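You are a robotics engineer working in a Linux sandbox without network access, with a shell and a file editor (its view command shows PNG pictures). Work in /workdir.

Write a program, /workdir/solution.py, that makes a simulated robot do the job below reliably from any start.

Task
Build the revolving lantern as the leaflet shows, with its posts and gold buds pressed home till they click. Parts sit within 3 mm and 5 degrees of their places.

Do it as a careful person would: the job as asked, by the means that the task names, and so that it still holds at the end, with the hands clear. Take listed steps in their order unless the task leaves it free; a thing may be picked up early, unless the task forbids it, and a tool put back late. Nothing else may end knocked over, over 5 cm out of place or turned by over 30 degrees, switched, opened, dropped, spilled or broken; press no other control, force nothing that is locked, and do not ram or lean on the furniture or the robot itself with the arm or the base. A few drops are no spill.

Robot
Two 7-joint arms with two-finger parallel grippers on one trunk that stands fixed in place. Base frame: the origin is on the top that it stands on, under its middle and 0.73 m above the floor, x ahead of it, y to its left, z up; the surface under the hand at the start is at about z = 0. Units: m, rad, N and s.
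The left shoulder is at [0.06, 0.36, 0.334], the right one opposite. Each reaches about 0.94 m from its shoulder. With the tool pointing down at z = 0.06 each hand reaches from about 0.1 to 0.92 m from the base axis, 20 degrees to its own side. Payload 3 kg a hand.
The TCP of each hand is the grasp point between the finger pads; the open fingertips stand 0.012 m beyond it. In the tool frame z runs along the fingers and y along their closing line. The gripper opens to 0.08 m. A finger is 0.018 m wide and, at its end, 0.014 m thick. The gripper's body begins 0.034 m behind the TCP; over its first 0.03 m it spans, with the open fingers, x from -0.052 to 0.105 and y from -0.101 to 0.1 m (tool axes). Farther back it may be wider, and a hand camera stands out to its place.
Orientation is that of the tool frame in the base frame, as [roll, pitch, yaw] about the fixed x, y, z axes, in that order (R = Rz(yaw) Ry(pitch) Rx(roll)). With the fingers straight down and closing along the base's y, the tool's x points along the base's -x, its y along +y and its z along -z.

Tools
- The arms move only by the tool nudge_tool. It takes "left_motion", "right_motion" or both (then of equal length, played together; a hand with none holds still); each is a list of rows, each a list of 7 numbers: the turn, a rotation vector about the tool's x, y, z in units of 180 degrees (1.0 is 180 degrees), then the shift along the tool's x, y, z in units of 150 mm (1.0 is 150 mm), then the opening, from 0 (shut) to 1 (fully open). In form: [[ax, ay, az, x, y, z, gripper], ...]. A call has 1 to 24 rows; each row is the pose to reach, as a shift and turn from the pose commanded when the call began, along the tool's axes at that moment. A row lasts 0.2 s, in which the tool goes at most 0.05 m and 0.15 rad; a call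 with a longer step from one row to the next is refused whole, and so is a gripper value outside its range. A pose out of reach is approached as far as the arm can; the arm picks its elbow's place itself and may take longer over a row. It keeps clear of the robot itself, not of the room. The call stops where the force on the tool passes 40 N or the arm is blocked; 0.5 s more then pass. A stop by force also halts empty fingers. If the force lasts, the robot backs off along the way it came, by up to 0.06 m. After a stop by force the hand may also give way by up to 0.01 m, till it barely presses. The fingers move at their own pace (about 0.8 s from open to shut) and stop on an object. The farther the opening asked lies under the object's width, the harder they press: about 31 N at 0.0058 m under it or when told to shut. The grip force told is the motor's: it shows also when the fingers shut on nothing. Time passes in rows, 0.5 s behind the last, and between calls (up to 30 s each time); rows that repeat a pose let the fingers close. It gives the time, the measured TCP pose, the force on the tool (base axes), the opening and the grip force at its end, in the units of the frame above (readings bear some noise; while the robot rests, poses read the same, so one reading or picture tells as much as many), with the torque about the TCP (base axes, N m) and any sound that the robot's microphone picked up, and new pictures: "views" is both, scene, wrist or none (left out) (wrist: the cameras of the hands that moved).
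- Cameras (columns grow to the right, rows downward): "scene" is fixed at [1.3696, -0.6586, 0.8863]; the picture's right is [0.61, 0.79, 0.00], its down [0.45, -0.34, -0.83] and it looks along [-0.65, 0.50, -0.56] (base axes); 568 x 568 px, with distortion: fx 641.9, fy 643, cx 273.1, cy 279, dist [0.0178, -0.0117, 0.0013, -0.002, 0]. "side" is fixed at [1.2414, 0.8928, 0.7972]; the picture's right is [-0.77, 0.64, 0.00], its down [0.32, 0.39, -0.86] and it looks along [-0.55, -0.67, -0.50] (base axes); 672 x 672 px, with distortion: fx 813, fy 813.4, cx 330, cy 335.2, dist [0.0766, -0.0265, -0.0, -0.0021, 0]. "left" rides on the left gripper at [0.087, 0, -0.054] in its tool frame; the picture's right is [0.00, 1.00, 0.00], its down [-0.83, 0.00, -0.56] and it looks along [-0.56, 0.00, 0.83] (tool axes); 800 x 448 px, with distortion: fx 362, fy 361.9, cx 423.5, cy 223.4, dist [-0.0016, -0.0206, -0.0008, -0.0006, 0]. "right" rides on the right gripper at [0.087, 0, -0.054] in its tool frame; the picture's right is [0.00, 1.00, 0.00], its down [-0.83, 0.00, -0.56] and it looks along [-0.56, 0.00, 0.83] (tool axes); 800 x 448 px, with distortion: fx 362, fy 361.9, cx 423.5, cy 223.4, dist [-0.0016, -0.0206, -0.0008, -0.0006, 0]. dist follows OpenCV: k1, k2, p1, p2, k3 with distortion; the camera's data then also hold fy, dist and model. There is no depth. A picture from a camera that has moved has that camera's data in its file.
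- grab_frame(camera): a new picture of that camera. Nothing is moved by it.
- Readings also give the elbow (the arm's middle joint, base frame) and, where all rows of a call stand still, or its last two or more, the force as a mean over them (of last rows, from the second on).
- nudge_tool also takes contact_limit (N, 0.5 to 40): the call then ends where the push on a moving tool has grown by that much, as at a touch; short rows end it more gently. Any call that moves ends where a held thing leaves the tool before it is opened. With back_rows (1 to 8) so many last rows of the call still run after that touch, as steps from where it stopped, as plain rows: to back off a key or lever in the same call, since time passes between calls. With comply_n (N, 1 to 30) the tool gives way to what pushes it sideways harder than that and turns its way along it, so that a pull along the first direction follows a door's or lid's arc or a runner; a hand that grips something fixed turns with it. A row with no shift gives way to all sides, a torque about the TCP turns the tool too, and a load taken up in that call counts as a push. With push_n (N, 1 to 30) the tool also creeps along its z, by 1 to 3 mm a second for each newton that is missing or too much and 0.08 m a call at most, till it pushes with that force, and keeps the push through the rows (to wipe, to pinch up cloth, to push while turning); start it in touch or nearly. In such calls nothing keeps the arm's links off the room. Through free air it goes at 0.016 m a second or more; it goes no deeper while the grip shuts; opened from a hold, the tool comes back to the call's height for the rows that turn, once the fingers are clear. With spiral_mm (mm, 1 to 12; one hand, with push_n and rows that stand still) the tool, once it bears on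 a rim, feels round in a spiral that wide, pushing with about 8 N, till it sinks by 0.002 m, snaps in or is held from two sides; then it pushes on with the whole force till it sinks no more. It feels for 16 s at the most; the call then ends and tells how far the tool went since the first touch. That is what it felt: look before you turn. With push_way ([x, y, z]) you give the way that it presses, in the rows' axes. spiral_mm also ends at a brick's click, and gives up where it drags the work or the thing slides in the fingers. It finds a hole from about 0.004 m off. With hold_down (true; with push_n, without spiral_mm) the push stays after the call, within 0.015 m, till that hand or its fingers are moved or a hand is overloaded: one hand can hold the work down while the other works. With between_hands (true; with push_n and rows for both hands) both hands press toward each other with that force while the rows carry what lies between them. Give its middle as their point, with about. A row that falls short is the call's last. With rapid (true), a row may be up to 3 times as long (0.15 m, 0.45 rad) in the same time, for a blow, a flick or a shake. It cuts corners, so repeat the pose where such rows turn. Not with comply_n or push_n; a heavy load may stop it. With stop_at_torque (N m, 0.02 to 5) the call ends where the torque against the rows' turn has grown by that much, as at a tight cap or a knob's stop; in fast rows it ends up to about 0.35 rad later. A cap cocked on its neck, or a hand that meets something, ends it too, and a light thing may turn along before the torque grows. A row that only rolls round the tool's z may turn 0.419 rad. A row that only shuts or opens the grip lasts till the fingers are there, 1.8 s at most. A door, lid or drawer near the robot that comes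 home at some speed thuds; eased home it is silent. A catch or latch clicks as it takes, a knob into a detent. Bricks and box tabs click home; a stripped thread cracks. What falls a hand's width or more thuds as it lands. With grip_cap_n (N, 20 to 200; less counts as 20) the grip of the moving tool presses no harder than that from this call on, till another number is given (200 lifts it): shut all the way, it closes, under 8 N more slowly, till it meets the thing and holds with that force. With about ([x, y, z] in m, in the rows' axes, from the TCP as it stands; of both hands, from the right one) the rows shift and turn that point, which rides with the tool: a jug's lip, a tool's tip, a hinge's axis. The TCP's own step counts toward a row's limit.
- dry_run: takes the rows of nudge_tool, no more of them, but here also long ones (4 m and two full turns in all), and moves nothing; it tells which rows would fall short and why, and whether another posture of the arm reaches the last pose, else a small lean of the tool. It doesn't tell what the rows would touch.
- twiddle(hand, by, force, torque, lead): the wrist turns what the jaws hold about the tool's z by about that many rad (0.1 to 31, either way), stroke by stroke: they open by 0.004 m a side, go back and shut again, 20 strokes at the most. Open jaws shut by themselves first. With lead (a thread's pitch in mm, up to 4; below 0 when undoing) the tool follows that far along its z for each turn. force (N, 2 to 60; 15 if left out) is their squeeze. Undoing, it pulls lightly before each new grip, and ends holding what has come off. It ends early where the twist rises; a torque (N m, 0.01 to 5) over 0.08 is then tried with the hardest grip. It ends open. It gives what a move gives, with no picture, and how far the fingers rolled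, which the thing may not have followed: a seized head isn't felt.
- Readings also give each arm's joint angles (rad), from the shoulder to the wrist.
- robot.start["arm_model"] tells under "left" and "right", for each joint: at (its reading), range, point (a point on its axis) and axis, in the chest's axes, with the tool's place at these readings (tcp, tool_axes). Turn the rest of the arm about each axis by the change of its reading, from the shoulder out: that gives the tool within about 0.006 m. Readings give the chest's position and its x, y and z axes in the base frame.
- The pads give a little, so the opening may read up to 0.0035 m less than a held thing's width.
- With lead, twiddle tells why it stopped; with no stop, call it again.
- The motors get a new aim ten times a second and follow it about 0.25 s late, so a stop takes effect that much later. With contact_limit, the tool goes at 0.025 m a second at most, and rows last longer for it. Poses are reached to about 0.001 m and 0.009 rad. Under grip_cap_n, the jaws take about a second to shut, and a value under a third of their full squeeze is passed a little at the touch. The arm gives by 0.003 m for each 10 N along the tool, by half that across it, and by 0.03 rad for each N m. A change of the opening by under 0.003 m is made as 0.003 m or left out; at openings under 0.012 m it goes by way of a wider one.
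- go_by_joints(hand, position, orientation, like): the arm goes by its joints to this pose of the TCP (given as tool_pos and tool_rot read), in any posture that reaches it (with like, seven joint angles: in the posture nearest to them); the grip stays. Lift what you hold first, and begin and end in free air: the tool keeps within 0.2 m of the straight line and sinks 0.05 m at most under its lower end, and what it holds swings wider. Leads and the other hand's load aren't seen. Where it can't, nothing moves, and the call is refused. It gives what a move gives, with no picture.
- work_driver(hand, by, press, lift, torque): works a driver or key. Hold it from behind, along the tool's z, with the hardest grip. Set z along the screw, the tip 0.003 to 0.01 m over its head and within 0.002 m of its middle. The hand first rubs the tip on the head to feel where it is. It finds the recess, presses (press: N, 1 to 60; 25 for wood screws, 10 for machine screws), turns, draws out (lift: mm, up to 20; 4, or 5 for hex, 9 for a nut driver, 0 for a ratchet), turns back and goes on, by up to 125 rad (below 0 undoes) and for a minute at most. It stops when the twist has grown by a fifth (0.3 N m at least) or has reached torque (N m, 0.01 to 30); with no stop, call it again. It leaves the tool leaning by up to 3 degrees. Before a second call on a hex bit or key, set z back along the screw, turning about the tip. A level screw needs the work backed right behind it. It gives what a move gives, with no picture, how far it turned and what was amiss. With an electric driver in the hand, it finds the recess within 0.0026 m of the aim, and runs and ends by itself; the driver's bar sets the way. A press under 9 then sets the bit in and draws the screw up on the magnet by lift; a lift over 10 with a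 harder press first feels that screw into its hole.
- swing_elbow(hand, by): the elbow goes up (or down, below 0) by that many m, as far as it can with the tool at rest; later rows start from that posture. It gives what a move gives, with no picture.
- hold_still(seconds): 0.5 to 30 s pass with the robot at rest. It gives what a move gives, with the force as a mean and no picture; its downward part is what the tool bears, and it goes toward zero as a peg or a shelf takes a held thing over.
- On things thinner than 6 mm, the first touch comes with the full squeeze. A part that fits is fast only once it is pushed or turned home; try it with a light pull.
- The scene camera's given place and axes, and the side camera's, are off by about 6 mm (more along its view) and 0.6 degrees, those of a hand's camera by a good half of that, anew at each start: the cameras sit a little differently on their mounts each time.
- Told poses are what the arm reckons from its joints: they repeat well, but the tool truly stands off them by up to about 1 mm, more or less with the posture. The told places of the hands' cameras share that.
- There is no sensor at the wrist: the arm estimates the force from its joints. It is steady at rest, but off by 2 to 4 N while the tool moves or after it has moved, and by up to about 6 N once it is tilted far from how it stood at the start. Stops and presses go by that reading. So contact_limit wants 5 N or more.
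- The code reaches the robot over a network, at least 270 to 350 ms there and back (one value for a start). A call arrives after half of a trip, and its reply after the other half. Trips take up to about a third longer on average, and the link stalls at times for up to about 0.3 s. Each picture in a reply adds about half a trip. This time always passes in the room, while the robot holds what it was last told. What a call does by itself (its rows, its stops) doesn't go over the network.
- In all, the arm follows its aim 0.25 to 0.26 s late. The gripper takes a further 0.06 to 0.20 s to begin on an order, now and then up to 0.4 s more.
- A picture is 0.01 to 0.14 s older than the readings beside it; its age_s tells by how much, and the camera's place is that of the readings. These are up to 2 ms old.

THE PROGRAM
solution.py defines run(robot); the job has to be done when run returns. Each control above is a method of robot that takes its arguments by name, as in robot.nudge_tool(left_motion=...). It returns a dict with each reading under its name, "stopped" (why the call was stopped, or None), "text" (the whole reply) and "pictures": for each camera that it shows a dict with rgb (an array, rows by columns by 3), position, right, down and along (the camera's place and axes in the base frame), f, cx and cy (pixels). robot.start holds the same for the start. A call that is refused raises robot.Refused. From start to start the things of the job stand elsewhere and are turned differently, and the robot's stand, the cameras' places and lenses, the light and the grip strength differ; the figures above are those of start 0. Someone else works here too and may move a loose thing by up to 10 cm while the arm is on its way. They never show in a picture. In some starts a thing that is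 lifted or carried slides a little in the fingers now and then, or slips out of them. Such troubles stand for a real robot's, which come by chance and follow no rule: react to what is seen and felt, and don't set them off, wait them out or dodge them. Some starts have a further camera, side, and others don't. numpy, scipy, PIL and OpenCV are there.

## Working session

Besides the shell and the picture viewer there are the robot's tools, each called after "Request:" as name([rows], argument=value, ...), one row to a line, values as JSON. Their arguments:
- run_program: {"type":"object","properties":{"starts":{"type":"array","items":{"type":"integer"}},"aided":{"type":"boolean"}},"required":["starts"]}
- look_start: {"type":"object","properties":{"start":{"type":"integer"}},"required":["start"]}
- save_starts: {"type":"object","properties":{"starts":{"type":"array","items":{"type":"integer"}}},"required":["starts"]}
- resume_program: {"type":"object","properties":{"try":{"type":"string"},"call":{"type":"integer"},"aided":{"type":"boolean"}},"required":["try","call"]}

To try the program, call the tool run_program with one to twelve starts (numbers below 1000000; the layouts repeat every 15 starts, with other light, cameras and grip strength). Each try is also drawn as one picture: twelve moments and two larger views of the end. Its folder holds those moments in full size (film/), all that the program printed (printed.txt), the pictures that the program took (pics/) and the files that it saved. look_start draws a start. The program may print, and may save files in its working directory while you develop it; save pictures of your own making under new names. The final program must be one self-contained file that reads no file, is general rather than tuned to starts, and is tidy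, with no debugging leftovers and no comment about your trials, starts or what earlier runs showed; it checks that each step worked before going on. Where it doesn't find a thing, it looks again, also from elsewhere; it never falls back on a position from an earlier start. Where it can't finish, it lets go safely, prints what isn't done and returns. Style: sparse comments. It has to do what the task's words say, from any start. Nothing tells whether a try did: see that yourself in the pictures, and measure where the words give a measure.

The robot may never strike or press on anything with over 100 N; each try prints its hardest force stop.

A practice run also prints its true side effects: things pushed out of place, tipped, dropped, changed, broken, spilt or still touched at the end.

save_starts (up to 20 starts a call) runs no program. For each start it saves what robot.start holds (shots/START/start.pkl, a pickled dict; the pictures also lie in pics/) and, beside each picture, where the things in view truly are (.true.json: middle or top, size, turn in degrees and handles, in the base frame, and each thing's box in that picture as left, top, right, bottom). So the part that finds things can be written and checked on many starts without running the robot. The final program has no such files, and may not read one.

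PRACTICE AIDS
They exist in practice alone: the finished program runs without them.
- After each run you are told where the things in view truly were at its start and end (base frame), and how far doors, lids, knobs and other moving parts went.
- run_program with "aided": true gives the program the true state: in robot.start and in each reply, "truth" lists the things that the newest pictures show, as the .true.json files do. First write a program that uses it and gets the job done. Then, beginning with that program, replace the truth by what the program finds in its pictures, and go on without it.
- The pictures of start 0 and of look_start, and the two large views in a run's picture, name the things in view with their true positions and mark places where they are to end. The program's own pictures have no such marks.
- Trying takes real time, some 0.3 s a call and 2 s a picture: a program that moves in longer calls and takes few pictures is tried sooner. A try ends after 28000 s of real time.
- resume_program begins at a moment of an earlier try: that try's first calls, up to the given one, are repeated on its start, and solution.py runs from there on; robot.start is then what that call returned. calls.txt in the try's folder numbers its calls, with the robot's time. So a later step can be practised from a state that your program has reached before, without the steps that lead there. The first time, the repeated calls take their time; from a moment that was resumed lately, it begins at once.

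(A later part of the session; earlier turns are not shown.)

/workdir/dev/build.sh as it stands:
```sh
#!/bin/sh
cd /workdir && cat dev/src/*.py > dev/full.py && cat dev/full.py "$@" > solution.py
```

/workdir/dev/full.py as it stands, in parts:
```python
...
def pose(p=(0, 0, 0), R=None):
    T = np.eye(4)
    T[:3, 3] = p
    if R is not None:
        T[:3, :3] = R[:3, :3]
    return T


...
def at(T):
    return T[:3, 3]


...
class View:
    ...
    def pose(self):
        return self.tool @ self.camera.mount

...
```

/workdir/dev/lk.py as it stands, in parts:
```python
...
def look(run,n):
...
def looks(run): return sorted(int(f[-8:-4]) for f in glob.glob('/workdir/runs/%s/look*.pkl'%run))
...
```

Request:
run_program(starts=[1065,1066,1067,1068,1069,1070,1071,1072,1073,1074,1075,1076], aided=true)

```text
start 1065: the program ran to its end; ended at 606 s after 299 calls; force stops 0; side effects: none; picture: runs/022_start1065/film.png
truly, at the start (base frame, m): pivot lamp middle [0.437, -0.207, 0.068], turned 63.0 degrees; fish drum middle [0.659, 0.014, 0.061], turned 60.0 degrees; yellow screen middle [0.41, -0.417, 0.086], turned -180.0 degrees; yellow screen middle [0.41, -0.307, 0.086], turned -180.0 degrees; pink screen middle [0.41, -0.362, 0.086], turned -180.0 degrees; pink screen middle [0.41, -0.252, 0.086], turned -180.0 degrees; lantern top frame middle [0.517, 0.361, 0.029], turned -104.0 degrees; lantern post middle [0.55, -0.42, 0.102], turned 90.0 degrees; lantern post middle [0.55, -0.365, 0.102], turned 90.0 degrees; lantern post middle [0.55, -0.31, 0.102], turned 90.0 degrees; lantern post middle [0.55, -0.255, 0.102], turned 90.0 degrees; gold bud middle [0.472, 0.082, 0.023], turned -91.0 degrees; gold bud middle [0.51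, 0.152, 0.023], turned -105.0 degrees; gold bud middle [0.425, 0.111, 0.023], turned 107.0 degrees; gold bud middle [0.651, 0.223, 0.011], turned -154.0 degrees; lantern base middle [0.475, -0.045, 0.03], turned 90.0 degrees
truly, at the end (base frame, m): pivot lamp middle [0.437, -0.207, 0.068], turned 63.0 degrees; fish drum middle [0.659, 0.014, 0.061], turned 60.0 degrees; yellow screen middle [0.41, -0.417, 0.086], turned -180.0 degrees; yellow screen middle [0.41, -0.307, 0.086], turned -180.0 degrees; pink screen middle [0.41, -0.362, 0.086], turned -180.0 degrees; pink screen middle [0.41, -0.252, 0.086], turned -180.0 degrees; lantern top frame middle [0.517, 0.361, 0.029], turned -104.0 degrees; lantern post middle [0.543, 0.023, 0.114], turned 90.0 degrees; lantern post middle [0.407, 0.023, 0.114], turned 90.0 degrees; lantern post middle [0.551, -0.31, 0.102], turned 88.0 degrees; lantern post middle [0.543, -0.05, 0.096], turned 90.0 degrees; gold bud middle [0.472, 0.082, 0.023], turned -91.0 degrees; gold bud middle [0.51, 0.152, 0.023], turned -105.0 degrees; gold bud middle [0.425, 0.111, 0.023], turned 107.0 degrees; gold bud middle [0.651, 0.223, 0.011], turned -154.0 degrees; lime middle [0.42, -0.73, 0.111], turned 100.0 degrees
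Trying again: the post has slipped out.
Trying again: the post touched too early.
Trying again: the post touched too early.
Trying again: the post touched too early.
Trying again: the post touched too early.
Trying again: the post touched too early.
Trying again: the post touched too early.
Trying again: the post touched too early.
Stopped: the post could not be placed. Not placed: 2 x post, 1 x lamp, 1 x drum, 2 x yellow screen, 2 x pink screen, 1 x top frame, 4 x bud

start 1066: the program ran to its end; ended at 780 s after 305 calls; force stops 0; side effects: lantern post2 on the floor; picture: runs/022_start1066/film.png
truly, at the start (base frame, m): pivot lamp middle [0.613, -0.076, 0.068], turned -132.0 degrees; fish drum middle [0.454, 0.211, 0.065], turned -170.0 degrees; yellow screen middle [0.41, -0.317, 0.086], turned -180.0 degrees; yellow screen middle [0.41, -0.207, 0.086], turned -180.0 degrees; pink screen middle [0.41, -0.262, 0.086], turned -180.0 degrees; pink screen middle [0.41, -0.152, 0.086], turned -180.0 degrees; lantern top frame middle [0.42, 0.385, 0.029], turned 90.0 degrees; lantern post middle [0.55, -0.32, 0.102], turned 90.0 degrees; lantern post middle [0.55, -0.265, 0.102], turned 90.0 degrees; lantern post middle [0.55, -0.21, 0.102], turned 90.0 degrees; lantern post middle [0.55, -0.155, 0.102], turned 90.0 degrees; gold bud middle [0.528, 0.452, 0.023], turned -40.0 degrees; gold bud middle [0.593, 0.109, 0.023], turned 167.0 degrees; gold bud middle [0.334, 0.272, 0.023], turned 153.0 degrees; gold bud middle [0.574, 0.301, 0.023], turned 29.0 degrees; lantern base middle [0.475, 0.055, 0.03], turned 90.0 degrees
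truly, at the end (base frame, m): pivot lamp middle [0.613, -0.076, 0.068], turned -132.0 degrees; fish drum middle [0.454, 0.211, 0.065], turned -170.0 degrees; yellow screen middle [0.41, -0.317, 0.086], turned -180.0 degrees; yellow screen middle [0.41, -0.207, 0.086], turned -180.0 degrees; pink screen middle [0.41, -0.262, 0.086], turned -180.0 degrees; pink screen middle [0.41, -0.152, 0.086], turned -180.0 degrees; lantern top frame middle [0.42, 0.385, 0.029], turned 90.0 degrees; lantern post middle [0.407, 0.123, 0.114], turned -180.0 degrees; lantern post middle [0.543, 0.123, 0.114], turned -180.0 degrees; lantern post middle [1.553, 0.034, -0.722], turned 38.0 degrees; lantern post middle [0.543, -0.013, 0.114], turned 90.0 degrees; gold bud middle [0.528, 0.452, 0.023], turned -40.0 degrees; gold bud middle [0.593, 0.109, 0.023], turned 167.0 degrees; gold bud middle [0.334, 0.272, 0.023], turned 153.0 degrees; gold bud middle [0.574, 0.301, 0.023], turned 29.0 degrees; lime middle [0.42, -0.63, 0.111], turned 100.0 degrees
Trying again: the post has slipped out.
Trying again: no post is within reach.
Stopped: the post could not be placed. Not placed: 1 x post, 1 x lamp, 1 x drum, 2 x yellow screen, 2 x pink screen, 1 x top frame, 4 x bud

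start 1067: the program ran to its end; ended at 237 s after 111 calls; force stops 0; side effects: none; picture: runs/022_start1067/film.png
truly, at the start (base frame, m): pivot lamp middle [0.374, -0.166, 0.068], turned 173.0 degrees; fish drum middle [0.631, 0.085, 0.065], turned 14.0 degrees; yellow screen middle [0.41, -0.417, 0.086], turned -180.0 degrees; yellow screen middle [0.41, -0.307, 0.086], turned -180.0 degrees; pink screen middle [0.41, -0.362, 0.086], turned -180.0 degrees; pink screen middle [0.41, -0.252, 0.086], turned -180.0 degrees; lantern top frame middle [0.43, 0.249, 0.029], turned -172.0 degrees; lantern post middle [0.55, -0.42, 0.102], turned 90.0 degrees; lantern post middle [0.55, -0.365, 0.102], turned 90.0 degrees; lantern post middle [0.55, -0.31, 0.102], turned 90.0 degrees; lantern post middle [0.55, -0.255, 0.102], turned 90.0 degrees; gold bud middle [0.631, -0.113, 0.023], turned 162.0 degrees; gold bud middle [0.349, -0.034, 0.023], turned -179.0 degrees; gold bud middle [0.55, 0.088, 0.023], turned -16.0 degrees; gold bud middle [0.459, 0.08, 0.023], turned 5.0 degrees; lantern base middle [0.475, -0.045, 0.03], turned 90.0 degrees
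truly, at the end (base frame, m): pivot lamp middle [0.374, -0.166, 0.068], turned 173.0 degrees; fish drum middle [0.631, 0.085, 0.065], turned 14.0 degrees; yellow screen middle [0.41, -0.417, 0.086], turned -180.0 degrees; yellow screen middle [0.41, -0.307, 0.086], turned -180.0 degrees; pink screen middle [0.41, -0.362, 0.086], turned -180.0 degrees; pink screen middle [0.41, -0.252, 0.086], turned -180.0 degrees; lantern top frame middle [0.43, 0.249, 0.029], turned -172.0 degrees; lantern post middle [0.55, -0.42, 0.102], turned 90.0 degrees; lantern post middle [0.55, -0.365, 0.102], turned 90.0 degrees; lantern post middle [0.407, 0.023, 0.114], turned 0.0 degrees; lantern post middle [0.55, -0.254, 0.102], turned 90.0 degrees; gold bud middle [0.631, -0.113, 0.023], turned 162.0 degrees; gold bud middle [0.349, -0.034, 0.023], turned -179.0 degrees; gold bud middle [0.55, 0.088, 0.023], turned -16.0 degrees; gold bud middle [0.459, 0.08, 0.023], turned 5.0 degrees; lime middle [0.42, -0.73, 0.111], turned 100.0 degrees
Trying again: the post has slipped out.
Trying again: the post has slipped.
The lantern is built.

start 1068: the program ran to its end; ended at 200 s after 95 calls; force stops 0; side effects: none; picture: runs/022_start1068/film.png
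truly, at the start (base frame, m): pivot lamp middle [0.402, -0.47, 0.018], turned -2.0 degrees; fish drum middle [0.416, 0.218, 0.065], turned 85.0 degrees; yellow screen middle [0.41, -0.317, 0.086], turned -180.0 degrees; yellow screen middle [0.41, -0.207, 0.086], turned -180.0 degrees; pink screen middle [0.41, -0.262, 0.086], turned -180.0 degrees; pink screen middle [0.41, -0.152, 0.086], turned -180.0 degrees; lantern top frame middle [0.42, 0.385, 0.029], turned 90.0 degrees; lantern post middle [0.55, -0.32, 0.102], turned 90.0 degrees; lantern post middle [0.55, -0.265, 0.102], turned 90.0 degrees; lantern post middle [0.55, -0.21, 0.102], turned 90.0 degrees; lantern post middle [0.55, -0.155, 0.102], turned 90.0 degrees; gold bud middle [0.597, 0.105, 0.023], turned 169.0 degrees; gold bud middle [0.603, 0.339, 0.023], turned -110.0 degrees; gold bud middle [0.592, 0.264, 0.023], turned -50.0 degrees; gold bud middle [0.549, 0.223, 0.023], turned -64.0 degrees; lantern base middle [0.475, 0.055, 0.03], turned 90.0 degrees
truly, at the end (base frame, m): pivot lamp middle [0.402, -0.47, 0.018], turned -2.0 degrees; fish drum middle [0.416, 0.218, 0.065], turned 85.0 degrees; yellow screen middle [0.41, -0.317, 0.086], turned -180.0 degrees; yellow screen middle [0.41, -0.207, 0.086], turned -180.0 degrees; pink screen middle [0.41, -0.262, 0.086], turned -180.0 degrees; pink screen middle [0.41, -0.152, 0.086], turned -180.0 degrees; lantern top frame middle [0.42, 0.385, 0.029], turned 90.0 degrees; lantern post middle [0.55, -0.32, 0.102], turned 90.0 degrees; lantern post middle [0.55, -0.265, 0.102], turned 90.0 degrees; lantern post middle [0.55, -0.21, 0.102], turned 90.0 degrees; lantern post middle [0.407, 0.123, 0.114], turned 90.0 degrees; gold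 bud middle [0.597, 0.105, 0.023], turned 169.0 degrees; gold bud middle [0.603, 0.339, 0.023], turned -110.0 degrees; gold bud middle [0.592, 0.264, 0.023], turned -50.0 degrees; gold bud middle [0.549, 0.223, 0.023], turned -64.0 degrees; lime middle [0.42, -0.63, 0.111], turned 100.0 degrees
Trying again: the post has slipped out.
The lantern is built.

start 1069: the program ran to its end; ended at 212 s after 97 calls; force stops 0; side effects: none; picture: runs/022_start1069/film.png
truly, at the start (base frame, m): pivot lamp middle [0.505, -0.575, 0.012], turned 179.0 degrees; fish drum middle [0.583, 0.112, 0.065], turned -71.0 degrees; yellow screen middle [0.41, -0.417, 0.086], turned -180.0 degrees; yellow screen middle [0.41, -0.307, 0.086], turned -180.0 degrees; pink screen middle [0.41, -0.362, 0.086], turned -180.0 degrees; pink screen middle [0.41, -0.252, 0.086], turned -180.0 degrees; lantern top frame middle [0.42, 0.285, 0.029], turned 90.0 degrees; lantern post middle [0.55, -0.42, 0.102], turned 90.0 degrees; lantern post middle [0.55, -0.365, 0.102], turned 90.0 degrees; lantern post middle [0.55, -0.31, 0.102], turned 90.0 degrees; lantern post middle [0.55, -0.255, 0.102], turned 90.0 degrees; gold bud middle [0.65, -0.083, 0.011], turned 41.0 degrees; gold bud middle [0.478, 0.068, 0.023], turned -161.0 degrees; gold bud middle [0.586, 0.225, 0.023], turned -4.0 degrees; gold bud middle [0.42, 0.143, 0.023], turned -55.0 degrees; lantern base middle [0.475, -0.045, 0.03], turned 90.0 degrees
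truly, at the end (base frame, m): pivot lamp middle [0.505, -0.575, 0.012], turned 179.0 degrees; fish drum middle [0.583, 0.112, 0.065], turned -71.0 degrees; yellow screen middle [0.41, -0.417, 0.086], turned -180.0 degrees; yellow screen middle [0.41, -0.307, 0.086], turned -180.0 degrees; pink screen middle [0.41, -0.362, 0.086], turned -180.0 degrees; pink screen middle [0.41, -0.252, 0.086], turned -180.0 degrees; lantern top frame middle [0.42, 0.285, 0.029], turned 90.0 degrees; lantern post middle [0.55, -0.42, 0.102], turned 90.0 degrees; lantern post middle [0.407, 0.023, 0.114], turned 90.0 degrees; lantern post middle [0.55, -0.31, 0.102], turned 90.0 degrees; lantern post middle [0.55, -0.255, 0.102], turned 90.0 degrees; gold bud middle [0.65, -0.083, 0.011], turned 41.0 degrees; gold bud middle [0.478, 0.068, 0.023], turned -161.0 degrees; gold bud middle [0.586, 0.225, 0.023], turned -4.0 degrees; gold bud middle [0.42, 0.143, 0.023], turned -55.0 degrees; lime middle [0.42, -0.73, 0.111], turned 100.0 degrees
Trying again: the post has slipped out.
The lantern is built.

start 1070: the program ran to its end; ended at 259 s after 123 calls; force stops 0; side effects: none; picture: runs/022_start1070/film.png
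truly, at the start (base frame, m): pivot lamp middle [0.552, -0.108, 0.068], turned -10.0 degrees; fish drum middle [0.564, 0.216, 0.065], turned 165.0 degrees; yellow screen middle [0.41, -0.317, 0.086], turned -180.0 degrees; yellow screen middle [0.41, -0.207, 0.086], turned -180.0 degrees; pink screen middle [0.41, -0.262, 0.086], turned -180.0 degrees; pink screen middle [0.41, -0.152, 0.086], turned -180.0 degrees; lantern top frame middle [0.42, 0.385, 0.029], turned 90.0 degrees; lantern post middle [0.55, -0.32, 0.102], turned 90.0 degrees; lantern post middle [0.55, -0.265, 0.102], turned 90.0 degrees; lantern post middle [0.55, -0.21, 0.102], turned 90.0 degrees; lantern post middle [0.55, -0.155, 0.102], turned 90.0 degrees; gold bud middle [0.671, 0.32, 0.011], turned 40.0 degrees; gold bud middle [0.654, 0.196, 0.011], turned -7.0 degrees; gold bud middle [0.356, 0.097, 0.023], turned -94.0 degrees; gold bud middle [0.588, 0.465, 0.023], turned -66.0 degrees; lantern base middle [0.475, 0.055, 0.03], turned 90.0 degrees
truly, at the end (base frame, m): pivot lamp middle [0.552, -0.108, 0.068], turned -10.0 degrees; fish drum middle [0.564, 0.216, 0.065], turned 165.0 degrees; yellow screen middle [0.41, -0.317, 0.086], turned 180.0 degrees; yellow screen middle [0.41, -0.207, 0.086], turned 180.0 degrees; pink screen middle [0.41, -0.262, 0.086], turned 180.0 degrees; pink screen middle [0.41, -0.152, 0.086], turned 180.0 degrees; lantern top frame middle [0.42, 0.385, 0.029], turned 90.0 degrees; lantern post middle [0.407, 0.123, 0.114], turned 180.0 degrees; lantern post middle [0.55, -0.265, 0.102], turned 90.0 degrees; lantern post middle [0.55, -0.21, 0.102], turned 90.0 degrees; lantern post middle [0.543, 0.123, 0.114], turned 90.0 degrees; gold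 bud middle [0.671, 0.32, 0.011], turned 40.0 degrees; gold bud middle [0.654, 0.196, 0.011], turned -7.0 degrees; gold bud middle [0.356, 0.097, 0.023], turned -94.0 degrees; gold bud middle [0.588, 0.465, 0.023], turned -66.0 degrees; lime middle [0.42, -0.63, 0.111], turned 100.0 degrees
Trying again: the post has slipped out.
The lantern is built.

start 1071: the program ran to its end; ended at 355 s after 178 calls; force stops 0; side effects: none; picture: runs/022_start1071/film.png
truly, at the start (base frame, m): pivot lamp middle [0.569, 0.247, 0.068], turned -76.0 degrees; fish drum middle [0.418, 0.312, 0.065], turned -88.0 degrees; yellow screen middle [0.41, -0.267, 0.086], turned -180.0 degrees; yellow screen middle [0.41, -0.157, 0.086], turned -180.0 degrees; pink screen middle [0.41, -0.212, 0.086], turned -180.0 degrees; pink screen middle [0.41, -0.102, 0.086], turned -180.0 degrees; lantern top frame middle [0.425, 0.466, 0.029], turned -98.0 degrees; lantern post middle [0.55, -0.27, 0.102], turned 90.0 degrees; lantern post middle [0.55, -0.215, 0.102], turned 90.0 degrees; lantern post middle [0.55, -0.16, 0.102], turned 90.0 degrees; lantern post middle [0.55, -0.105, 0.102], turned 90.0 degrees; gold bud middle [0.335, 0.198, 0.024], turned 0.0 degrees; gold bud middle [0.594, 0.291, 0.023], turned -139.0 degrees; gold bud middle [0.515, 0.305, 0.023], turned 159.0 degrees; gold bud middle [0.518, 0.238, 0.023], turned 129.0 degrees; lantern base middle [0.475, 0.105, 0.03], turned 90.0 degrees
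truly, at the end (base frame, m): pivot lamp middle [0.569, 0.247, 0.068], turned -76.0 degrees; fish drum middle [0.418, 0.312, 0.065], turned -88.0 degrees; yellow screen middle [0.41, -0.267, 0.086], turned 180.0 degrees; yellow screen middle [0.41, -0.157, 0.086], turned 180.0 degrees; pink screen middle [0.41, -0.212, 0.086], turned 180.0 degrees; pink screen middle [0.41, -0.102, 0.086], turned 180.0 degrees; lantern top frame middle [0.425, 0.466, 0.029], turned -98.0 degrees; lantern post middle [0.407, 0.173, 0.114], turned -179.0 degrees; lantern post middle [0.543, 0.037, 0.114], turned 90.0 degrees; lantern post middle [0.543, 0.173, 0.114], turned 90.0 degrees; lantern post middle [0.407, 0.037, 0.114], turned 90.0 degrees; gold bud middle [0.336, 0.198, 0.024], turned -1.0 degrees; gold bud middle [0.594, 0.291, 0.023], turned -139.0 degrees; gold bud middle [0.515, 0.305, 0.023], turned 159.0 degrees; gold bud middle [0.518, 0.238, 0.023], turned 129.0 degrees; lime middle [0.42, -0.58, 0.111], turned 100.0 degrees
Trying again: the post has slipped out.
The lantern is built.

start 1072: the program ran to its end; ended at 302 s after 138 calls; force stops 0; side effects: none; picture: runs/022_start1072/film.png
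truly, at the start (base frame, m): pivot lamp middle [0.615, -0.076, 0.068], turned 143.0 degrees; fish drum middle [0.407, 0.104, 0.065], turned -1.0 degrees; yellow screen middle [0.41, -0.417, 0.086], turned -180.0 degrees; yellow screen middle [0.41, -0.307, 0.086], turned -180.0 degrees; pink screen middle [0.41, -0.362, 0.086], turned -180.0 degrees; pink screen middle [0.41, -0.252, 0.086], turned -180.0 degrees; lantern top frame middle [0.427, 0.317, 0.029], turned 163.0 degrees; lantern post middle [0.55, -0.42, 0.102], turned 90.0 degrees; lantern post middle [0.55, -0.365, 0.102], turned 90.0 degrees; lantern post middle [0.55, -0.31, 0.102], turned 90.0 degrees; lantern post middle [0.55, -0.255, 0.102], turned 90.0 degrees; gold bud middle [0.6, 0.148, 0.023], turned -89.0 degrees; gold bud middle [0.6, 0.05, 0.023], turned 170.0 degrees; gold bud middle [0.466, 0.179, 0.023], turned 64.0 degrees; gold bud middle [0.688, 0.215, 0.011], turned 119.0 degrees; lantern base middle [0.475, -0.045, 0.03], turned 90.0 degrees
truly, at the end (base frame, m): pivot lamp middle [0.615, -0.076, 0.068], turned 143.0 degrees; fish drum middle [0.407, 0.104, 0.065], turned -1.0 degrees; yellow screen middle [0.41, -0.417, 0.086], turned -180.0 degrees; yellow screen middle [0.41, -0.307, 0.086], turned -180.0 degrees; pink screen middle [0.41, -0.362, 0.086], turned -180.0 degrees; pink screen middle [0.41, -0.252, 0.086], turned -180.0 degrees; lantern top frame middle [0.427, 0.317, 0.029], turned 163.0 degrees; lantern post middle [0.543, -0.113, 0.114], turned 0.0 degrees; lantern post middle [0.55, -0.365, 0.102], turned 90.0 degrees; lantern post middle [0.542, 0.023, 0.114], turned 91.0 degrees; lantern post middle [0.406, 0.022, 0.114], turned 90.0 degrees;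 gold bud middle [0.6, 0.148, 0.023], turned -89.0 degrees; gold bud middle [0.6, 0.05, 0.023], turned 170.0 degrees; gold bud middle [0.466, 0.179, 0.023], turned 64.0 degrees; gold bud middle [0.688, 0.215, 0.011], turned 119.0 degrees; lime middle [0.42, -0.73, 0.111], turned 100.0 degrees
Trying again: the post has slipped out.
The lantern is built.

start 1073: the program ran to its end; ended at 205 s after 96 calls; force stops 0; side effects: none; picture: runs/022_start1073/film.png
truly, at the start (base frame, m): pivot lamp middle [0.617, -0.206, 0.068], turned 68.0 degrees; fish drum middle [0.653, 0.204, 0.062], turned 163.0 degrees; yellow screen middle [0.41, -0.417, 0.086], turned -180.0 degrees; yellow screen middle [0.41, -0.307, 0.086], turned -180.0 degrees; pink screen middle [0.41, -0.362, 0.086], turned -180.0 degrees; pink screen middle [0.41, -0.252, 0.086], turned -180.0 degrees; lantern top frame middle [0.436, 0.321, 0.029], turned -97.0 degrees; lantern post middle [0.55, -0.42, 0.102], turned 90.0 degrees; lantern post middle [0.55, -0.365, 0.102], turned 90.0 degrees; lantern post middle [0.55, -0.31, 0.102], turned 90.0 degrees; lantern post middle [0.55, -0.255, 0.102], turned 90.0 degrees; gold bud middle [0.499, 0.118, 0.023], turned -120.0 degrees; gold bud middle [0.658, 0.009, 0.01], turned 5.0 degrees; gold bud middle [0.446, 0.129, 0.023], turned 85.0 degrees; gold bud middle [0.342, 0.141, 0.023], turned -23.0 degrees; lantern base middle [0.475, -0.045, 0.03], turned 90.0 degrees
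truly, at the end (base frame, m): pivot lamp middle [0.617, -0.206, 0.068], turned 68.0 degrees; fish drum middle [0.653, 0.204, 0.062], turned 163.0 degrees; yellow screen middle [0.41, -0.417, 0.086], turned 180.0 degrees; yellow screen middle [0.41, -0.307, 0.086], turned 180.0 degrees; pink screen middle [0.41, -0.362, 0.086], turned 180.0 degrees; pink screen middle [0.41, -0.252, 0.086], turned 180.0 degrees; lantern top frame middle [0.436, 0.321, 0.029], turned -97.0 degrees; lantern post middle [0.55, -0.42, 0.102], turned 90.0 degrees; lantern post middle [0.55, -0.365, 0.102], turned 90.0 degrees; lantern post middle [0.407, 0.023, 0.114], turned -180.0 degrees; lantern post middle [0.55, -0.255, 0.102], turned 90.0 degrees; gold bud middle [0.499, 0.118, 0.023], turned -120.0 degrees; gold bud middle [0.658, 0.009, 0.01], turned 5.0 degrees; gold bud middle [0.446, 0.129, 0.023], turned 85.0 degrees; gold bud middle [0.342, 0.141, 0.023], turned -23.0 degrees; lime middle [0.42, -0.73, 0.111], turned 100.0 degrees
Trying again: the post has slipped out.
The lantern is built.

start 1074: the program ran to its end; ended at 246 s after 119 calls; force stops 0; side effects: none; picture: runs/022_start1074/film.png
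truly, at the start (base frame, m): pivot lamp middle [0.602, -0.182, 0.068], turned 73.0 degrees; fish drum middle [0.439, 0.277, 0.065], turned 84.0 degrees; yellow screen middle [0.41, -0.267, 0.086], turned -180.0 degrees; yellow screen middle [0.41, -0.157, 0.086], turned -180.0 degrees; pink screen middle [0.41, -0.212, 0.086], turned -180.0 degrees; pink screen middle [0.41, -0.102, 0.086], turned -180.0 degrees; lantern top frame middle [0.42, 0.435, 0.029], turned 90.0 degrees; lantern post middle [0.55, -0.27, 0.102], turned 90.0 degrees; lantern post middle [0.55, -0.215, 0.102], turned 90.0 degrees; lantern post middle [0.55, -0.16, 0.102], turned 90.0 degrees; lantern post middle [0.55, -0.105, 0.102], turned 90.0 degrees; gold bud middle [0.651, -0.068, 0.011], turned 104.0 degrees; gold bud middle [0.59, 0.103, 0.023], turned 140.0 degrees; gold bud middle [0.63, 0.467, 0.023], turned 1.0 degrees; gold bud middle [0.62, 0.316, 0.023], turned -109.0 degrees; lantern base middle [0.475, 0.105, 0.03], turned 90.0 degrees
truly, at the end (base frame, m): pivot lamp middle [0.602, -0.182, 0.068], turned 73.0 degrees; fish drum middle [0.439, 0.277, 0.065], turned 84.0 degrees; yellow screen middle [0.41, -0.267, 0.086], turned 180.0 degrees; yellow screen middle [0.41, -0.157, 0.086], turned 180.0 degrees; pink screen middle [0.41, -0.212, 0.086], turned 180.0 degrees; pink screen middle [0.41, -0.102, 0.086], turned 180.0 degrees; lantern top frame middle [0.42, 0.435, 0.029], turned 90.0 degrees; lantern post middle [0.407, 0.173, 0.114], turned 180.0 degrees; lantern post middle [0.55, -0.215, 0.102], turned 90.0 degrees; lantern post middle [0.55, -0.16, 0.102], turned 90.0 degrees; lantern post middle [0.543, 0.173, 0.114], turned 90.0 degrees; gold bud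 middle [0.651, -0.068, 0.011], turned 104.0 degrees; gold bud middle [0.59, 0.103, 0.023], turned 140.0 degrees; gold bud middle [0.63, 0.467, 0.023], turned 1.0 degrees; gold bud middle [0.62, 0.316, 0.023], turned -109.0 degrees; lime middle [0.42, -0.58, 0.111], turned 100.0 degrees
Trying again: the post has slipped.
The lantern is built.

start 1075: the program ran to its end; ended at 461 s after 228 calls; force stops 0; side effects: none; picture: runs/022_start1075/film.png
truly, at the start (base frame, m): pivot lamp middle [0.588, -0.109, 0.068], turned 178.0 degrees; fish drum middle [0.4, 0.225, 0.065], turned 90.0 degrees; yellow screen middle [0.41, -0.317, 0.086], turned -180.0 degrees; yellow screen middle [0.41, -0.207, 0.086], turned -180.0 degrees; pink screen middle [0.41, -0.262, 0.086], turned -180.0 degrees; pink screen middle [0.41, -0.152, 0.086], turned -180.0 degrees; lantern top frame middle [0.462, 0.469, 0.029], turned 126.0 degrees; lantern post middle [0.55, -0.32, 0.102], turned 90.0 degrees; lantern post middle [0.55, -0.265, 0.102], turned 90.0 degrees; lantern post middle [0.55, -0.21, 0.102], turned 90.0 degrees; lantern post middle [0.55, -0.155, 0.102], turned 90.0 degrees; gold bud middle [0.466, 0.31, 0.023], turned -150.0 degrees; gold bud middle [0.5, 0.194, 0.023], turned -113.0 degrees; gold bud middle [0.673, 0.135, 0.01], turned -134.0 degrees; gold bud middle [0.504, 0.262, 0.023], turned -1.0 degrees; lantern base middle [0.475, 0.055, 0.03], turned 90.0 degrees
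truly, at the end (base frame, m): pivot lamp middle [0.588, -0.109, 0.068], turned 178.0 degrees; fish drum middle [0.4, 0.225, 0.065], turned 90.0 degrees; yellow screen middle [0.41, -0.317, 0.086], turned -180.0 degrees; yellow screen middle [0.41, -0.207, 0.086], turned -180.0 degrees; pink screen middle [0.41, -0.262, 0.086], turned -180.0 degrees; pink screen middle [0.41, -0.152, 0.086], turned -180.0 degrees; lantern top frame middle [0.462, 0.469, 0.029], turned 126.0 degrees; lantern post middle [0.407, 0.123, 0.114], turned 180.0 degrees; lantern post middle [0.543, 0.123, 0.114], turned 0.0 degrees; lantern post middle [0.407, -0.013, 0.114], turned 90.0 degrees; lantern post middle [0.543, -0.013, 0.114], turned 90.0 degrees; gold bud middle [0.466, 0.31, 0.023], turned -150.0 degrees; gold bud middle [0.5, 0.194, 0.023], turned -113.0 degrees; gold bud middle [0.673, 0.135, 0.01], turned -134.0 degrees; gold bud middle [0.504, 0.262, 0.023], turned -1.0 degrees; lime middle [0.42, -0.63, 0.111], turned 100.0 degrees
Trying again: the post has slipped out.
Trying again: the post is not where it was.
The lantern is built.

start 1076: the program ran to its end; ended at 299 s after 141 calls; force stops 0; side effects: none; picture: runs/022_start1076/film.png
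truly, at the start (base frame, m): pivot lamp middle [0.355, -0.006, 0.068], turned -6.0 degrees; fish drum middle [0.383, 0.23, 0.065], turned -179.0 degrees; yellow screen middle [0.41, -0.317, 0.086], turned -180.0 degrees; yellow screen middle [0.41, -0.207, 0.086], turned -180.0 degrees; pink screen middle [0.41, -0.262, 0.086], turned -180.0 degrees; pink screen middle [0.41, -0.152, 0.086], turned -180.0 degrees; lantern top frame middle [0.42, 0.385, 0.029], turned 90.0 degrees; lantern post middle [0.55, -0.32, 0.102], turned 90.0 degrees; lantern post middle [0.55, -0.265, 0.102], turned 90.0 degrees; lantern post middle [0.55, -0.21, 0.102], turned 90.0 degrees; lantern post middle [0.55, -0.155, 0.102], turned 90.0 degrees; gold bud middle [0.651, 0.386, 0.011], turned -109.0 degrees; gold bud middle [0.62, 0.304, 0.023], turned 179.0 degrees; gold bud middle [0.605, 0.017, 0.023], turned 47.0 degrees; gold bud middle [0.475, 0.264, 0.023], turned -180.0 degrees; lantern base middle [0.475, 0.055, 0.03], turned 90.0 degrees
truly, at the end (base frame, m): pivot lamp middle [0.355, -0.006, 0.068], turned -6.0 degrees; fish drum middle [0.383, 0.23, 0.065], turned -179.0 degrees; yellow screen middle [0.41, -0.317, 0.086], turned -180.0 degrees; yellow screen middle [0.41, -0.207, 0.086], turned -180.0 degrees; pink screen middle [0.41, -0.262, 0.086], turned -180.0 degrees; pink screen middle [0.41, -0.152, 0.086], turned -180.0 degrees; lantern top frame middle [0.42, 0.385, 0.029], turned 90.0 degrees; lantern post middle [0.407, 0.123, 0.114], turned 180.0 degrees; lantern post middle [0.55, -0.265, 0.102], turned 90.0 degrees; lantern post middle [0.543, 0.123, 0.114], turned 90.0 degrees; lantern post middle [0.55, -0.155, 0.102], turned 90.0 degrees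; gold bud middle [0.651, 0.386, 0.011], turned -109.0 degrees; gold bud middle [0.62, 0.304, 0.023], turned 179.0 degrees; gold bud middle [0.605, 0.017, 0.023], turned 47.0 degrees; gold bud middle [0.475, 0.264, 0.023], turned -180.0 degrees; lime middle [0.42, -0.63, 0.111], turned 100.0 degrees
Trying again: the post has slipped out.
Trying again: the post has slipped.
The lantern is built.
```

```bash
cd /workdir; for s in 1065 1066 1067 1068 1069 1070 1071 1072 1073 1074 1075 1076; do echo == $s; grep -A14 "DROP" runs/022_start$s/log.txt | grep -E "DROP|search|insert post|shift|!" | cut -c1-170 | head -8; done
```

```text
== 1065
 103  209.1  25.2 DROP post [ 542.6 -116.   208.4]
 106  213.4  25.2   ! insert the post has slipped out
 107  215.0  25.2 search ['post']
 119  240.3  31.7   search -> [0]
 119  240.3  32.0 insert post right cost 2.3 pick([ 550.  -309.7  162. ] y91 l0) place([ 543.  -112.5  172.3] y-180 l0)
 136  278.3  32.9   ! insert the post touched too early
== 1066
  78  168.6  23.1 DROP post [565.5  50.8 364.9]
  81  174.2  23.1   ! cross the post has slipped out
  81  174.2  23.1   ! insert the post has slipped out
  82  176.0  23.1 search ['post']
 150  359.8  67.1   search -> [1]
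 150  359.8  67.7 insert post right cost 2.8 pick([ 549.8 -264.7  161.8] y90 l0) place([543.  122.4 172.5] y180 l0)
== 1067
  57  121.2  23.2 DROP post [ 549.6 -364.3  299.6]
  60  126.1  23.2   ! cross the post has slipped out
  60  126.1  23.2   ! insert the post has slipped out
  61  127.8  23.2 search ['post']
  72  150.0  31.0   search -> [0]
  72  150.0  32.0 insert post right cost 4.1 pick([ 550.2 -254.6  162.7] y90 l0) place([407.3  23.1 172.7] y-180 l0)
  81  175.6  32.3   ! insert the post has slipped
== 1068
  56  116.2  20.7 DROP post [ 549.8 -319.6  223.7]
  59  120.7  20.7   ! cross the post has slipped out
  59  120.7  20.7   ! insert the post has slipped out
  60  122.3  20.7 search ['post']
  71  144.4  27.7   search -> [0]
  71  144.4  28.6 insert post right cost 4.4 pick([ 550.2 -155.   162.8] y92 l1) place([407.  122.8 172.8] y90 l0)
== 1069
  59  128.2  22.5 DROP post [406.8  22.8 319.4]
  62  132.8  22.5   ! insert the post has slipped out
  63  134.5  22.5 search ['post']
  66  140.8  22.5   ! cross the left arm has no clear way
  74  158.9  28.2   search -> [0]
  74  158.9  28.7 insert post left cost 2.2 pick([407.1  23.7 175.2] y178 l1) place([406.8  23.1 172.4] y180 l0)
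== 1070
  84  169.8  24.4 DROP post [552.2  91.6 311.8]
  87  174.9  24.4   ! cross the post has slipped out
  87  174.9  24.4   ! insert the post has slipped out
  88  176.6  24.4 search ['post']
 101  205.7  31.0   search -> [0]
 101  205.7  31.6 insert post left cost 2.6 pick([556.6  89.2 188.6] y-92 l2) place([542.3 123.2 172.5] y-90 l0)
== 1071
 137  272.0  27.3 DROP post [ 550.2 -103.5  262.5]
 140  276.3  27.3   ! cross the post has slipped out
 140  276.3  27.3   ! insert the post has slipped out
 141  277.9  27.3 search ['post']
 152  300.0  33.3   search -> [0]
 152  300.0  33.6 insert post right cost 2.5 pick([ 550.1 -104.7  162.6] y-179 l0) place([407.2  37.9 172.6] y-180 l0)
== 1072
 100  205.6  23.8 DROP post [ 549.4 -364.3  227.2]
 103  210.7  23.8   ! cross the post has slipped out
 103  210.7  23.8   ! insert the post has slipped out
 104  212.4  23.8 search ['post']
 115  235.4  30.4   search -> [0]
 115  235.4  30.9 insert post right cost 3.2 pick([ 549.6 -419.9  161.2] y-86 l0) place([ 543.3 -112.7  172. ] y-180 l0)
== 1073
  57  117.9  20.8 DROP post [ 549.5 -364.6  237. ]
  60  122.4  20.8   ! cross the post has slipped out
  60  122.4  20.8   ! insert the post has slipped out
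  61  124.0  20.8 search ['post']
  72  146.3  28.2   search -> [0]
  72  146.3  28.9 insert post right cost 3.9 pick([ 549.8 -310.   162.6] y92 l0) place([406.5  22.6 172.5] y-180 l0)
== 1074
  80  164.8  21.5 DROP post [543.1 172.3 209.4]
  83  169.9  21.5   ! insert the post has slipped
  91  187.1  22.1 insert post left cost 3.8 pick([ 550.9 -104.9  164.3] y-90 l0) place([543.3 172.1 173.5] y-90 l0)
  93  192.0  22.1   ! cross the left arm has no clear way
== 1075
  78  154.0  21.3 DROP post [551.2 100.4 361.4]
  81  158.3  21.4   ! cross the post has slipped out
  81  158.3  21.4   ! insert the post has slipped out
  82  159.9  21.4 search ['post']
  95  188.2  28.1   search -> [0]
  95  188.2  28.8 insert post right cost 2.8 pick([ 550.4 -265.5  161.7] y92 l0) place([543.2 122.9 172.5] y0 l0)
== 1076
  77  154.5  22.3 DROP post [ 549.3 -208.6  324.4]
  80  159.7  22.3   ! cross the post has slipped out
  80  159.7  22.3   ! insert the post has slipped out
  81  161.3  22.3 search ['post']
  92  184.3  29.0   search -> [0]
  92  184.3  29.9 insert post left cost 4.4 pick([ 549.  -208.6  162.8] y-88 l0) place([542.1 123.8 172.5] y-90 l0)
 102  213.6  30.2   ! insert the post has slipped
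```

View /workdir/runs/022_start1065/film.png

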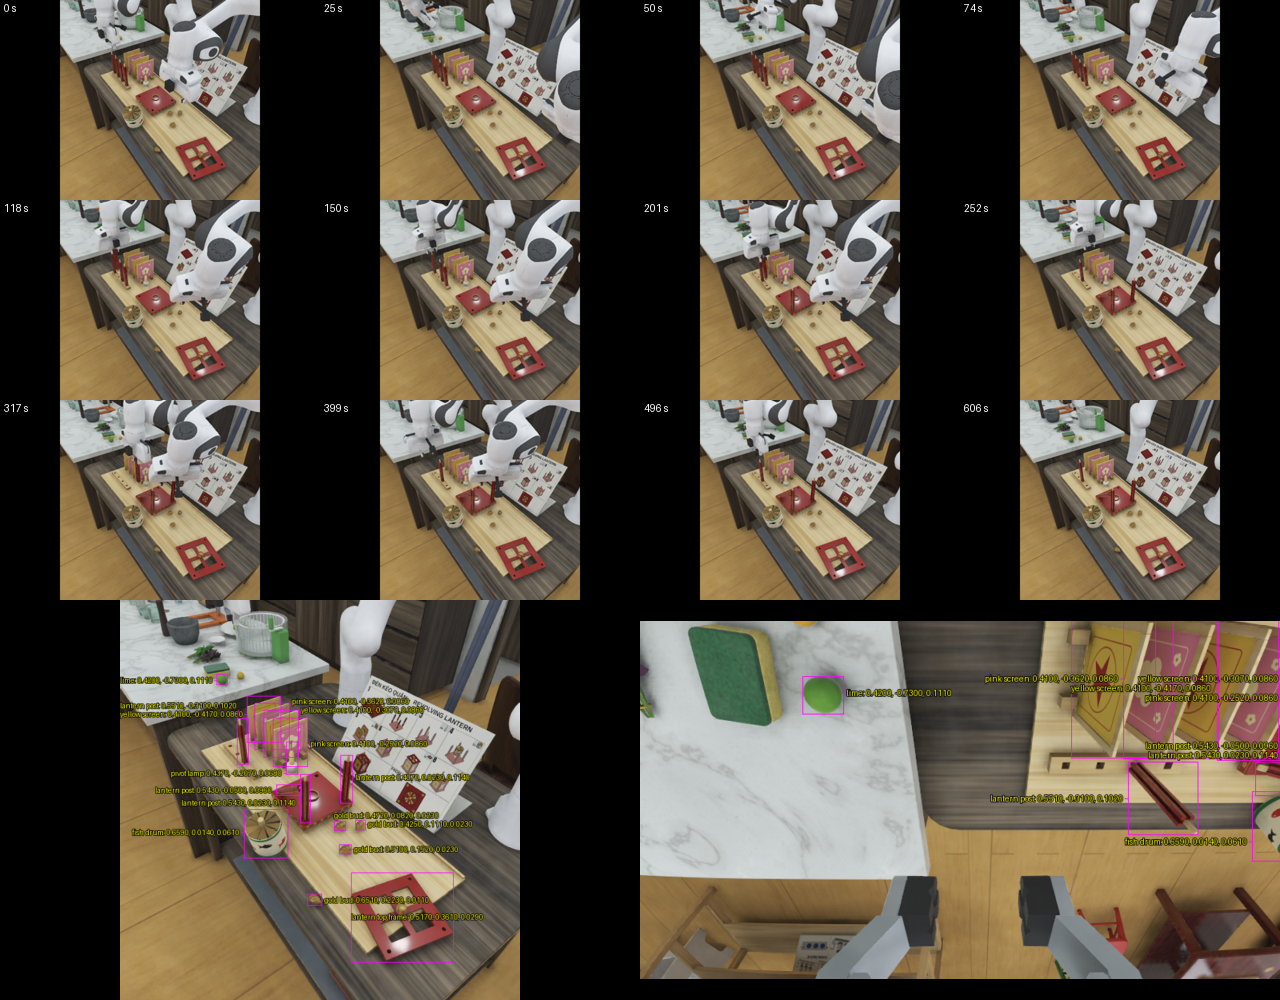

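```bash
cd /workdir/dev; cat > t43.py <<'EOF'
from lk import *
import sys
run=sys.argv[1]; n=int(sys.argv[2])
n=min(k for k in looks(run) if k>=n)
sc,V,held,tr=look(run,n)
for p in sc.loose:
    if p.kind.name in sys.argv[3]: print(p.kind.name,np.round(p.middle*1e3),'axis',np.round(p.pose[:3,2],2),'foot',np.round(at(p.pose)*1e3))
print([(t['centre'],t.get('tilt'),t['yaw']) for t in tr if sys.argv[3] in t['name']])
EOF
python3 t43.py 022_start1065 122 post; python3 t43.py 022_start1075 98 post; sed -n '/DROP/,$p' ../runs/022_start1075/log.txt | grep -v -E "nudge_tool|track_l" | cut -c1-190 | head -50;  sed -n '/DROP/,$p' ../runs/022_start1074/log.txt | grep -v -E "track_lan" | cut -c1-190 | head -20
```

```text
post [ 550. -309.  103.] axis [ 0.   -0.01  1.  ] foot [ 550. -309.   15.]
post [458.  49.  38.] axis [-0.99  0.06 -0.12] foot [545.  44.  49.]
[([0.543, 0.023, 0.114], 0, 90.0), ([0.407, 0.023, 0.114], 0, 90.0), ([0.55, -0.31, 0.102], 0, 90.0), ([0.543, -0.051, 0.096], 49, 97.0)]
post [ 550. -155.  103.] axis [ 0.   -0.01  1.  ] foot [ 550. -154.   15.]
post [ 550. -266.  103.] axis [0. 0. 1.] foot [ 550. -266.   15.]
post [665.  99.  16.] axis [ 0.99 -0.01 -0.15] foot [578. 100.  29.]
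[([0.407, 0.123, 0.114], 0, 180.0), ([0.55, -0.265, 0.102], 0, 90.0), ([0.664, 0.099, 0.015], 99, 89.0), ([0.55, -0.155, 0.102], 0, 90.0)]
  78  154.0  21.3 DROP post [551.2 100.4 361.4]
  80  156.9  21.3       hold_still right lim None pos [552.1 100.  361. ] F [ 0.  -0.4 -0.9] open 0.0239  ['heard: thud']
  81  158.3  21.4   ! cross the post has slipped out
  81  158.3  21.4   ! insert the post has slipped out
  81  158.3  21.4 free_hands 
  82  159.9  21.4 search ['post']
  83  160.9  21.4 park right
  95  188.2  28.1   search -> [0]
  95  188.2  28.8 insert post right cost 2.8 pick([ 550.4 -265.5  161.7] y92 l0) place([543.2 122.9 172.5] y0 l0)
  98  200.8  29.0   track_part -> share 0.64 moved [ 0.5  1.3 -0.4] 1.6deg ERR [0.8 0.7 0.3] tilt 0.6/0.0
 100  204.2  29.1   track_part -> share 0.72 moved [-0.4 -0.6  1.3] 0.9deg ERR [0.4 0.  1.5] tilt 0.1/0.0
 117  238.6  30.1   insert -> share 0.69 moved [0.1 0.3 0.4] 0.2deg
 117  238.6  30.5 insert post right cost 2.6 pick([ 550.4 -155.4  162.2] y3 l1) place([543.5 -12.  173.3] y0 l0)
 120  244.4  30.7   track_part -> share 0.61 moved [ 1.1 -0.3 -0.5] 2.3deg ERR [ 1.2 -0.1  0.7] tilt 0.4/0.0
 122  247.8  30.8   track_part -> share 0.66 moved [-0.4  0.3  1.1] 0.7deg ERR [0.8 0.1 1.8] tilt 0.1/0.0
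 137  277.7  31.8   insert -> share 0.57 moved [-0.  -0.  -0.2] 0.0deg
 137  277.7  32.6 shift post left cost 6.6 pick([717.3  98.2  15.8] y179 l9) place([570.9 322.8 152. ] y90 l90)
 138  280.1  32.6 park right
 143  290.5  32.7   track_part -> share 0.66 moved [ 1.3 -0.4 -0.4] 1.3deg ERR [ 1.  -0.6  0.2] tilt 99.6/99.0
 145  293.9  32.8   track_part -> share 0.53 moved [ 0.3 -0.   0.2] 1.0deg ERR [ 1.3 -0.6  0.4] tilt 99.2/99.0
 159  324.3  33.3 insert post left cost 2.4 pick([571.6 314.8 160.6] y-0 l0) place([405.9 -11.5 172.4] y-91 l0)
 164  331.4  33.4   ! track_part the post is not where it was
 164  331.4  33.4   ! insert the post is not where it was
 164  331.4  33.4 free_hands 
 164  331.4  33.4 search ['post']
 175  351.6  39.4   search -> [0]
 175  351.6  40.3 shift post left cost 6.1 pick([700.9 262.9  17.9] y161 l9) place([550.9 342.8 122. ] y90 l90)
 179  364.3  40.5   track_part -> share 0.55 moved [ 1.2 -0.4 -0.5] 2.0deg ERR [ 1.3 -0.5 -0.4] tilt 99.5/99.0
 181  367.7  40.6   track_part -> share 0.52 moved [ 0.2 -0.1  0.3] 0.6deg ERR [ 1.5 -0.6 -0.1] tilt 99.0/99.0
 195  398.7  41.1 insert post left cost 2.3 pick([550.6 334.7 160.6] y-0 l0) place([405.9 -11.5 172.4] y-1 l0)
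 200  406.0  41.2   track_part -> share 0.64 moved [-0.6 -1.  -0.6] 0.9deg ERR [-0.2 -0.5  1. ] tilt 0.3/0.0
 202  409.4  41.4   track_part -> share 0.68 moved [-0.6  0.4  0.9] 0.2deg ERR [-0.8 -0.1  1.9] tilt 0.2/0.0
 225  452.5  44.0   insert -> share 0.65 moved [ 0.1 -0.1  0.2] 0.1deg
 225  452.5  44.0 free_hands 
 225  452.5  44.0 park left
 227  457.6  44.0 park right
  80  164.8  21.5 DROP post [543.1 172.3 209.4]
  83  169.9  21.5   ! insert the post has slipped
  83  169.9  21.5 free_hands 
  87  177.4  21.7   track_load -> slip [-1.1  0.1  5.9] [0.  0.2 0.1] open 5.2 ERR [-0.1 -0.6  3.3] tilt 0.9/0.0 foot [  74.4 -210.    10.7]
  89  183.7  21.7       nudge_tool right lim 6 pos [ 551.2 -105.8  197.2] F [-1.5 -0.4 -1.5] open 0.0052 stopped in row 21 (right hand): the force on the tool changed by as much as was asked
  91  187.1  22.1 insert post left cost 3.8 pick([ 550.9 -104.9  164.3] y-90 l0) place([543.3 172.1 173.5] y-90 l0)
  92  189.1  22.1 park right
  93  192.0  22.1   ! cross the left arm has no clear way
  95  196.5  22.3   track_part -> share 0.40 moved [-0.  -0.7 -0. ] 0.6deg ERR [0.6 0.  3.2] tilt 0.2/0.0
  97  199.5  22.4   track_part -> share 0.71 moved [-0.4  0.3 -0.7] 0.2deg ERR [0.2 0.3 2.5] tilt 0.2/0.0
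  99  203.7  22.4       nudge_tool left lim 8 pos [ 549.9 -105.9  163.3] F [ 0.1 -0.9  1.8] open 0.036  []
 102  208.7  22.5   track_load -> slip [-0.1 -0.1  0.5] [ 0.2  0.3 -0. ] open 15.9 ERR [0.  0.8 2.3] tilt 0.4/0.0 foot [  74.7 -208.7   35.7]
 107  220.9  23.0   track_load -> slip [ 0.1 -0.2  0.2] [ 0.  -0.  -0.2] open 15.9 ERR [0.5 0.2 2.3] tilt 0.3/0.0 foot [68.3 67.3 23.3]
 108  223.3  23.0       nudge_tool left lim 10 pos [543.9 172.6 196.2] F [ 0.6 -0.2  1. ] open 0.0159  []
 109  224.4  23.4   track_load -> slip [-0.1 -0.1  0.3] [ 0.   0.  -0.2] open 15.9 ERR [0.3 0.3 2.6] tilt 0.1/0.0 foot [67.8 66.9  9.8]
 111  227.6  23.4       nudge_tool left lim 10 pos [543.8 174.4 196.8] F [-0.1 -1.2  0.4] open 0.0159  []
 112  228.7  23.7   track_load -> slip [ 0.1 -0.1  0.2] [ 0.  -0.  -0.2] open 15.9 ERR [0.2 0.2 3. ] tilt 0.2/0.0 foot [67.8 68.6 10.4]
 113  232.8  23.7       nudge_tool left lim 7 pos [544.1 174.1 176.6] F [-0.4 -1.   0.3] open 0.0159 stopped in row 12 (left hand): the force on the tool changed by as much as was asked; the
 114  235.0  23.8       nudge_tool left lim 36 pos [544.5 173.1 175.2] F [-3.3  1.2 25.2] open 0.0159  ['heard: snap']
 117  239.7  23.8   insert -> share 0.71 moved [-0.1  0.2 -0.2] 0.1deg
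```

```bash
cd /workdir; dev/build.sh dev/dbg.py; rm -rf dev/src_run023; cp -r dev/src dev/src_run023; df -h /workdir | tail -1; du -sh runs
```

```text
/dev/vda        252G   11G   71G  14% /
9.3G	runs
```

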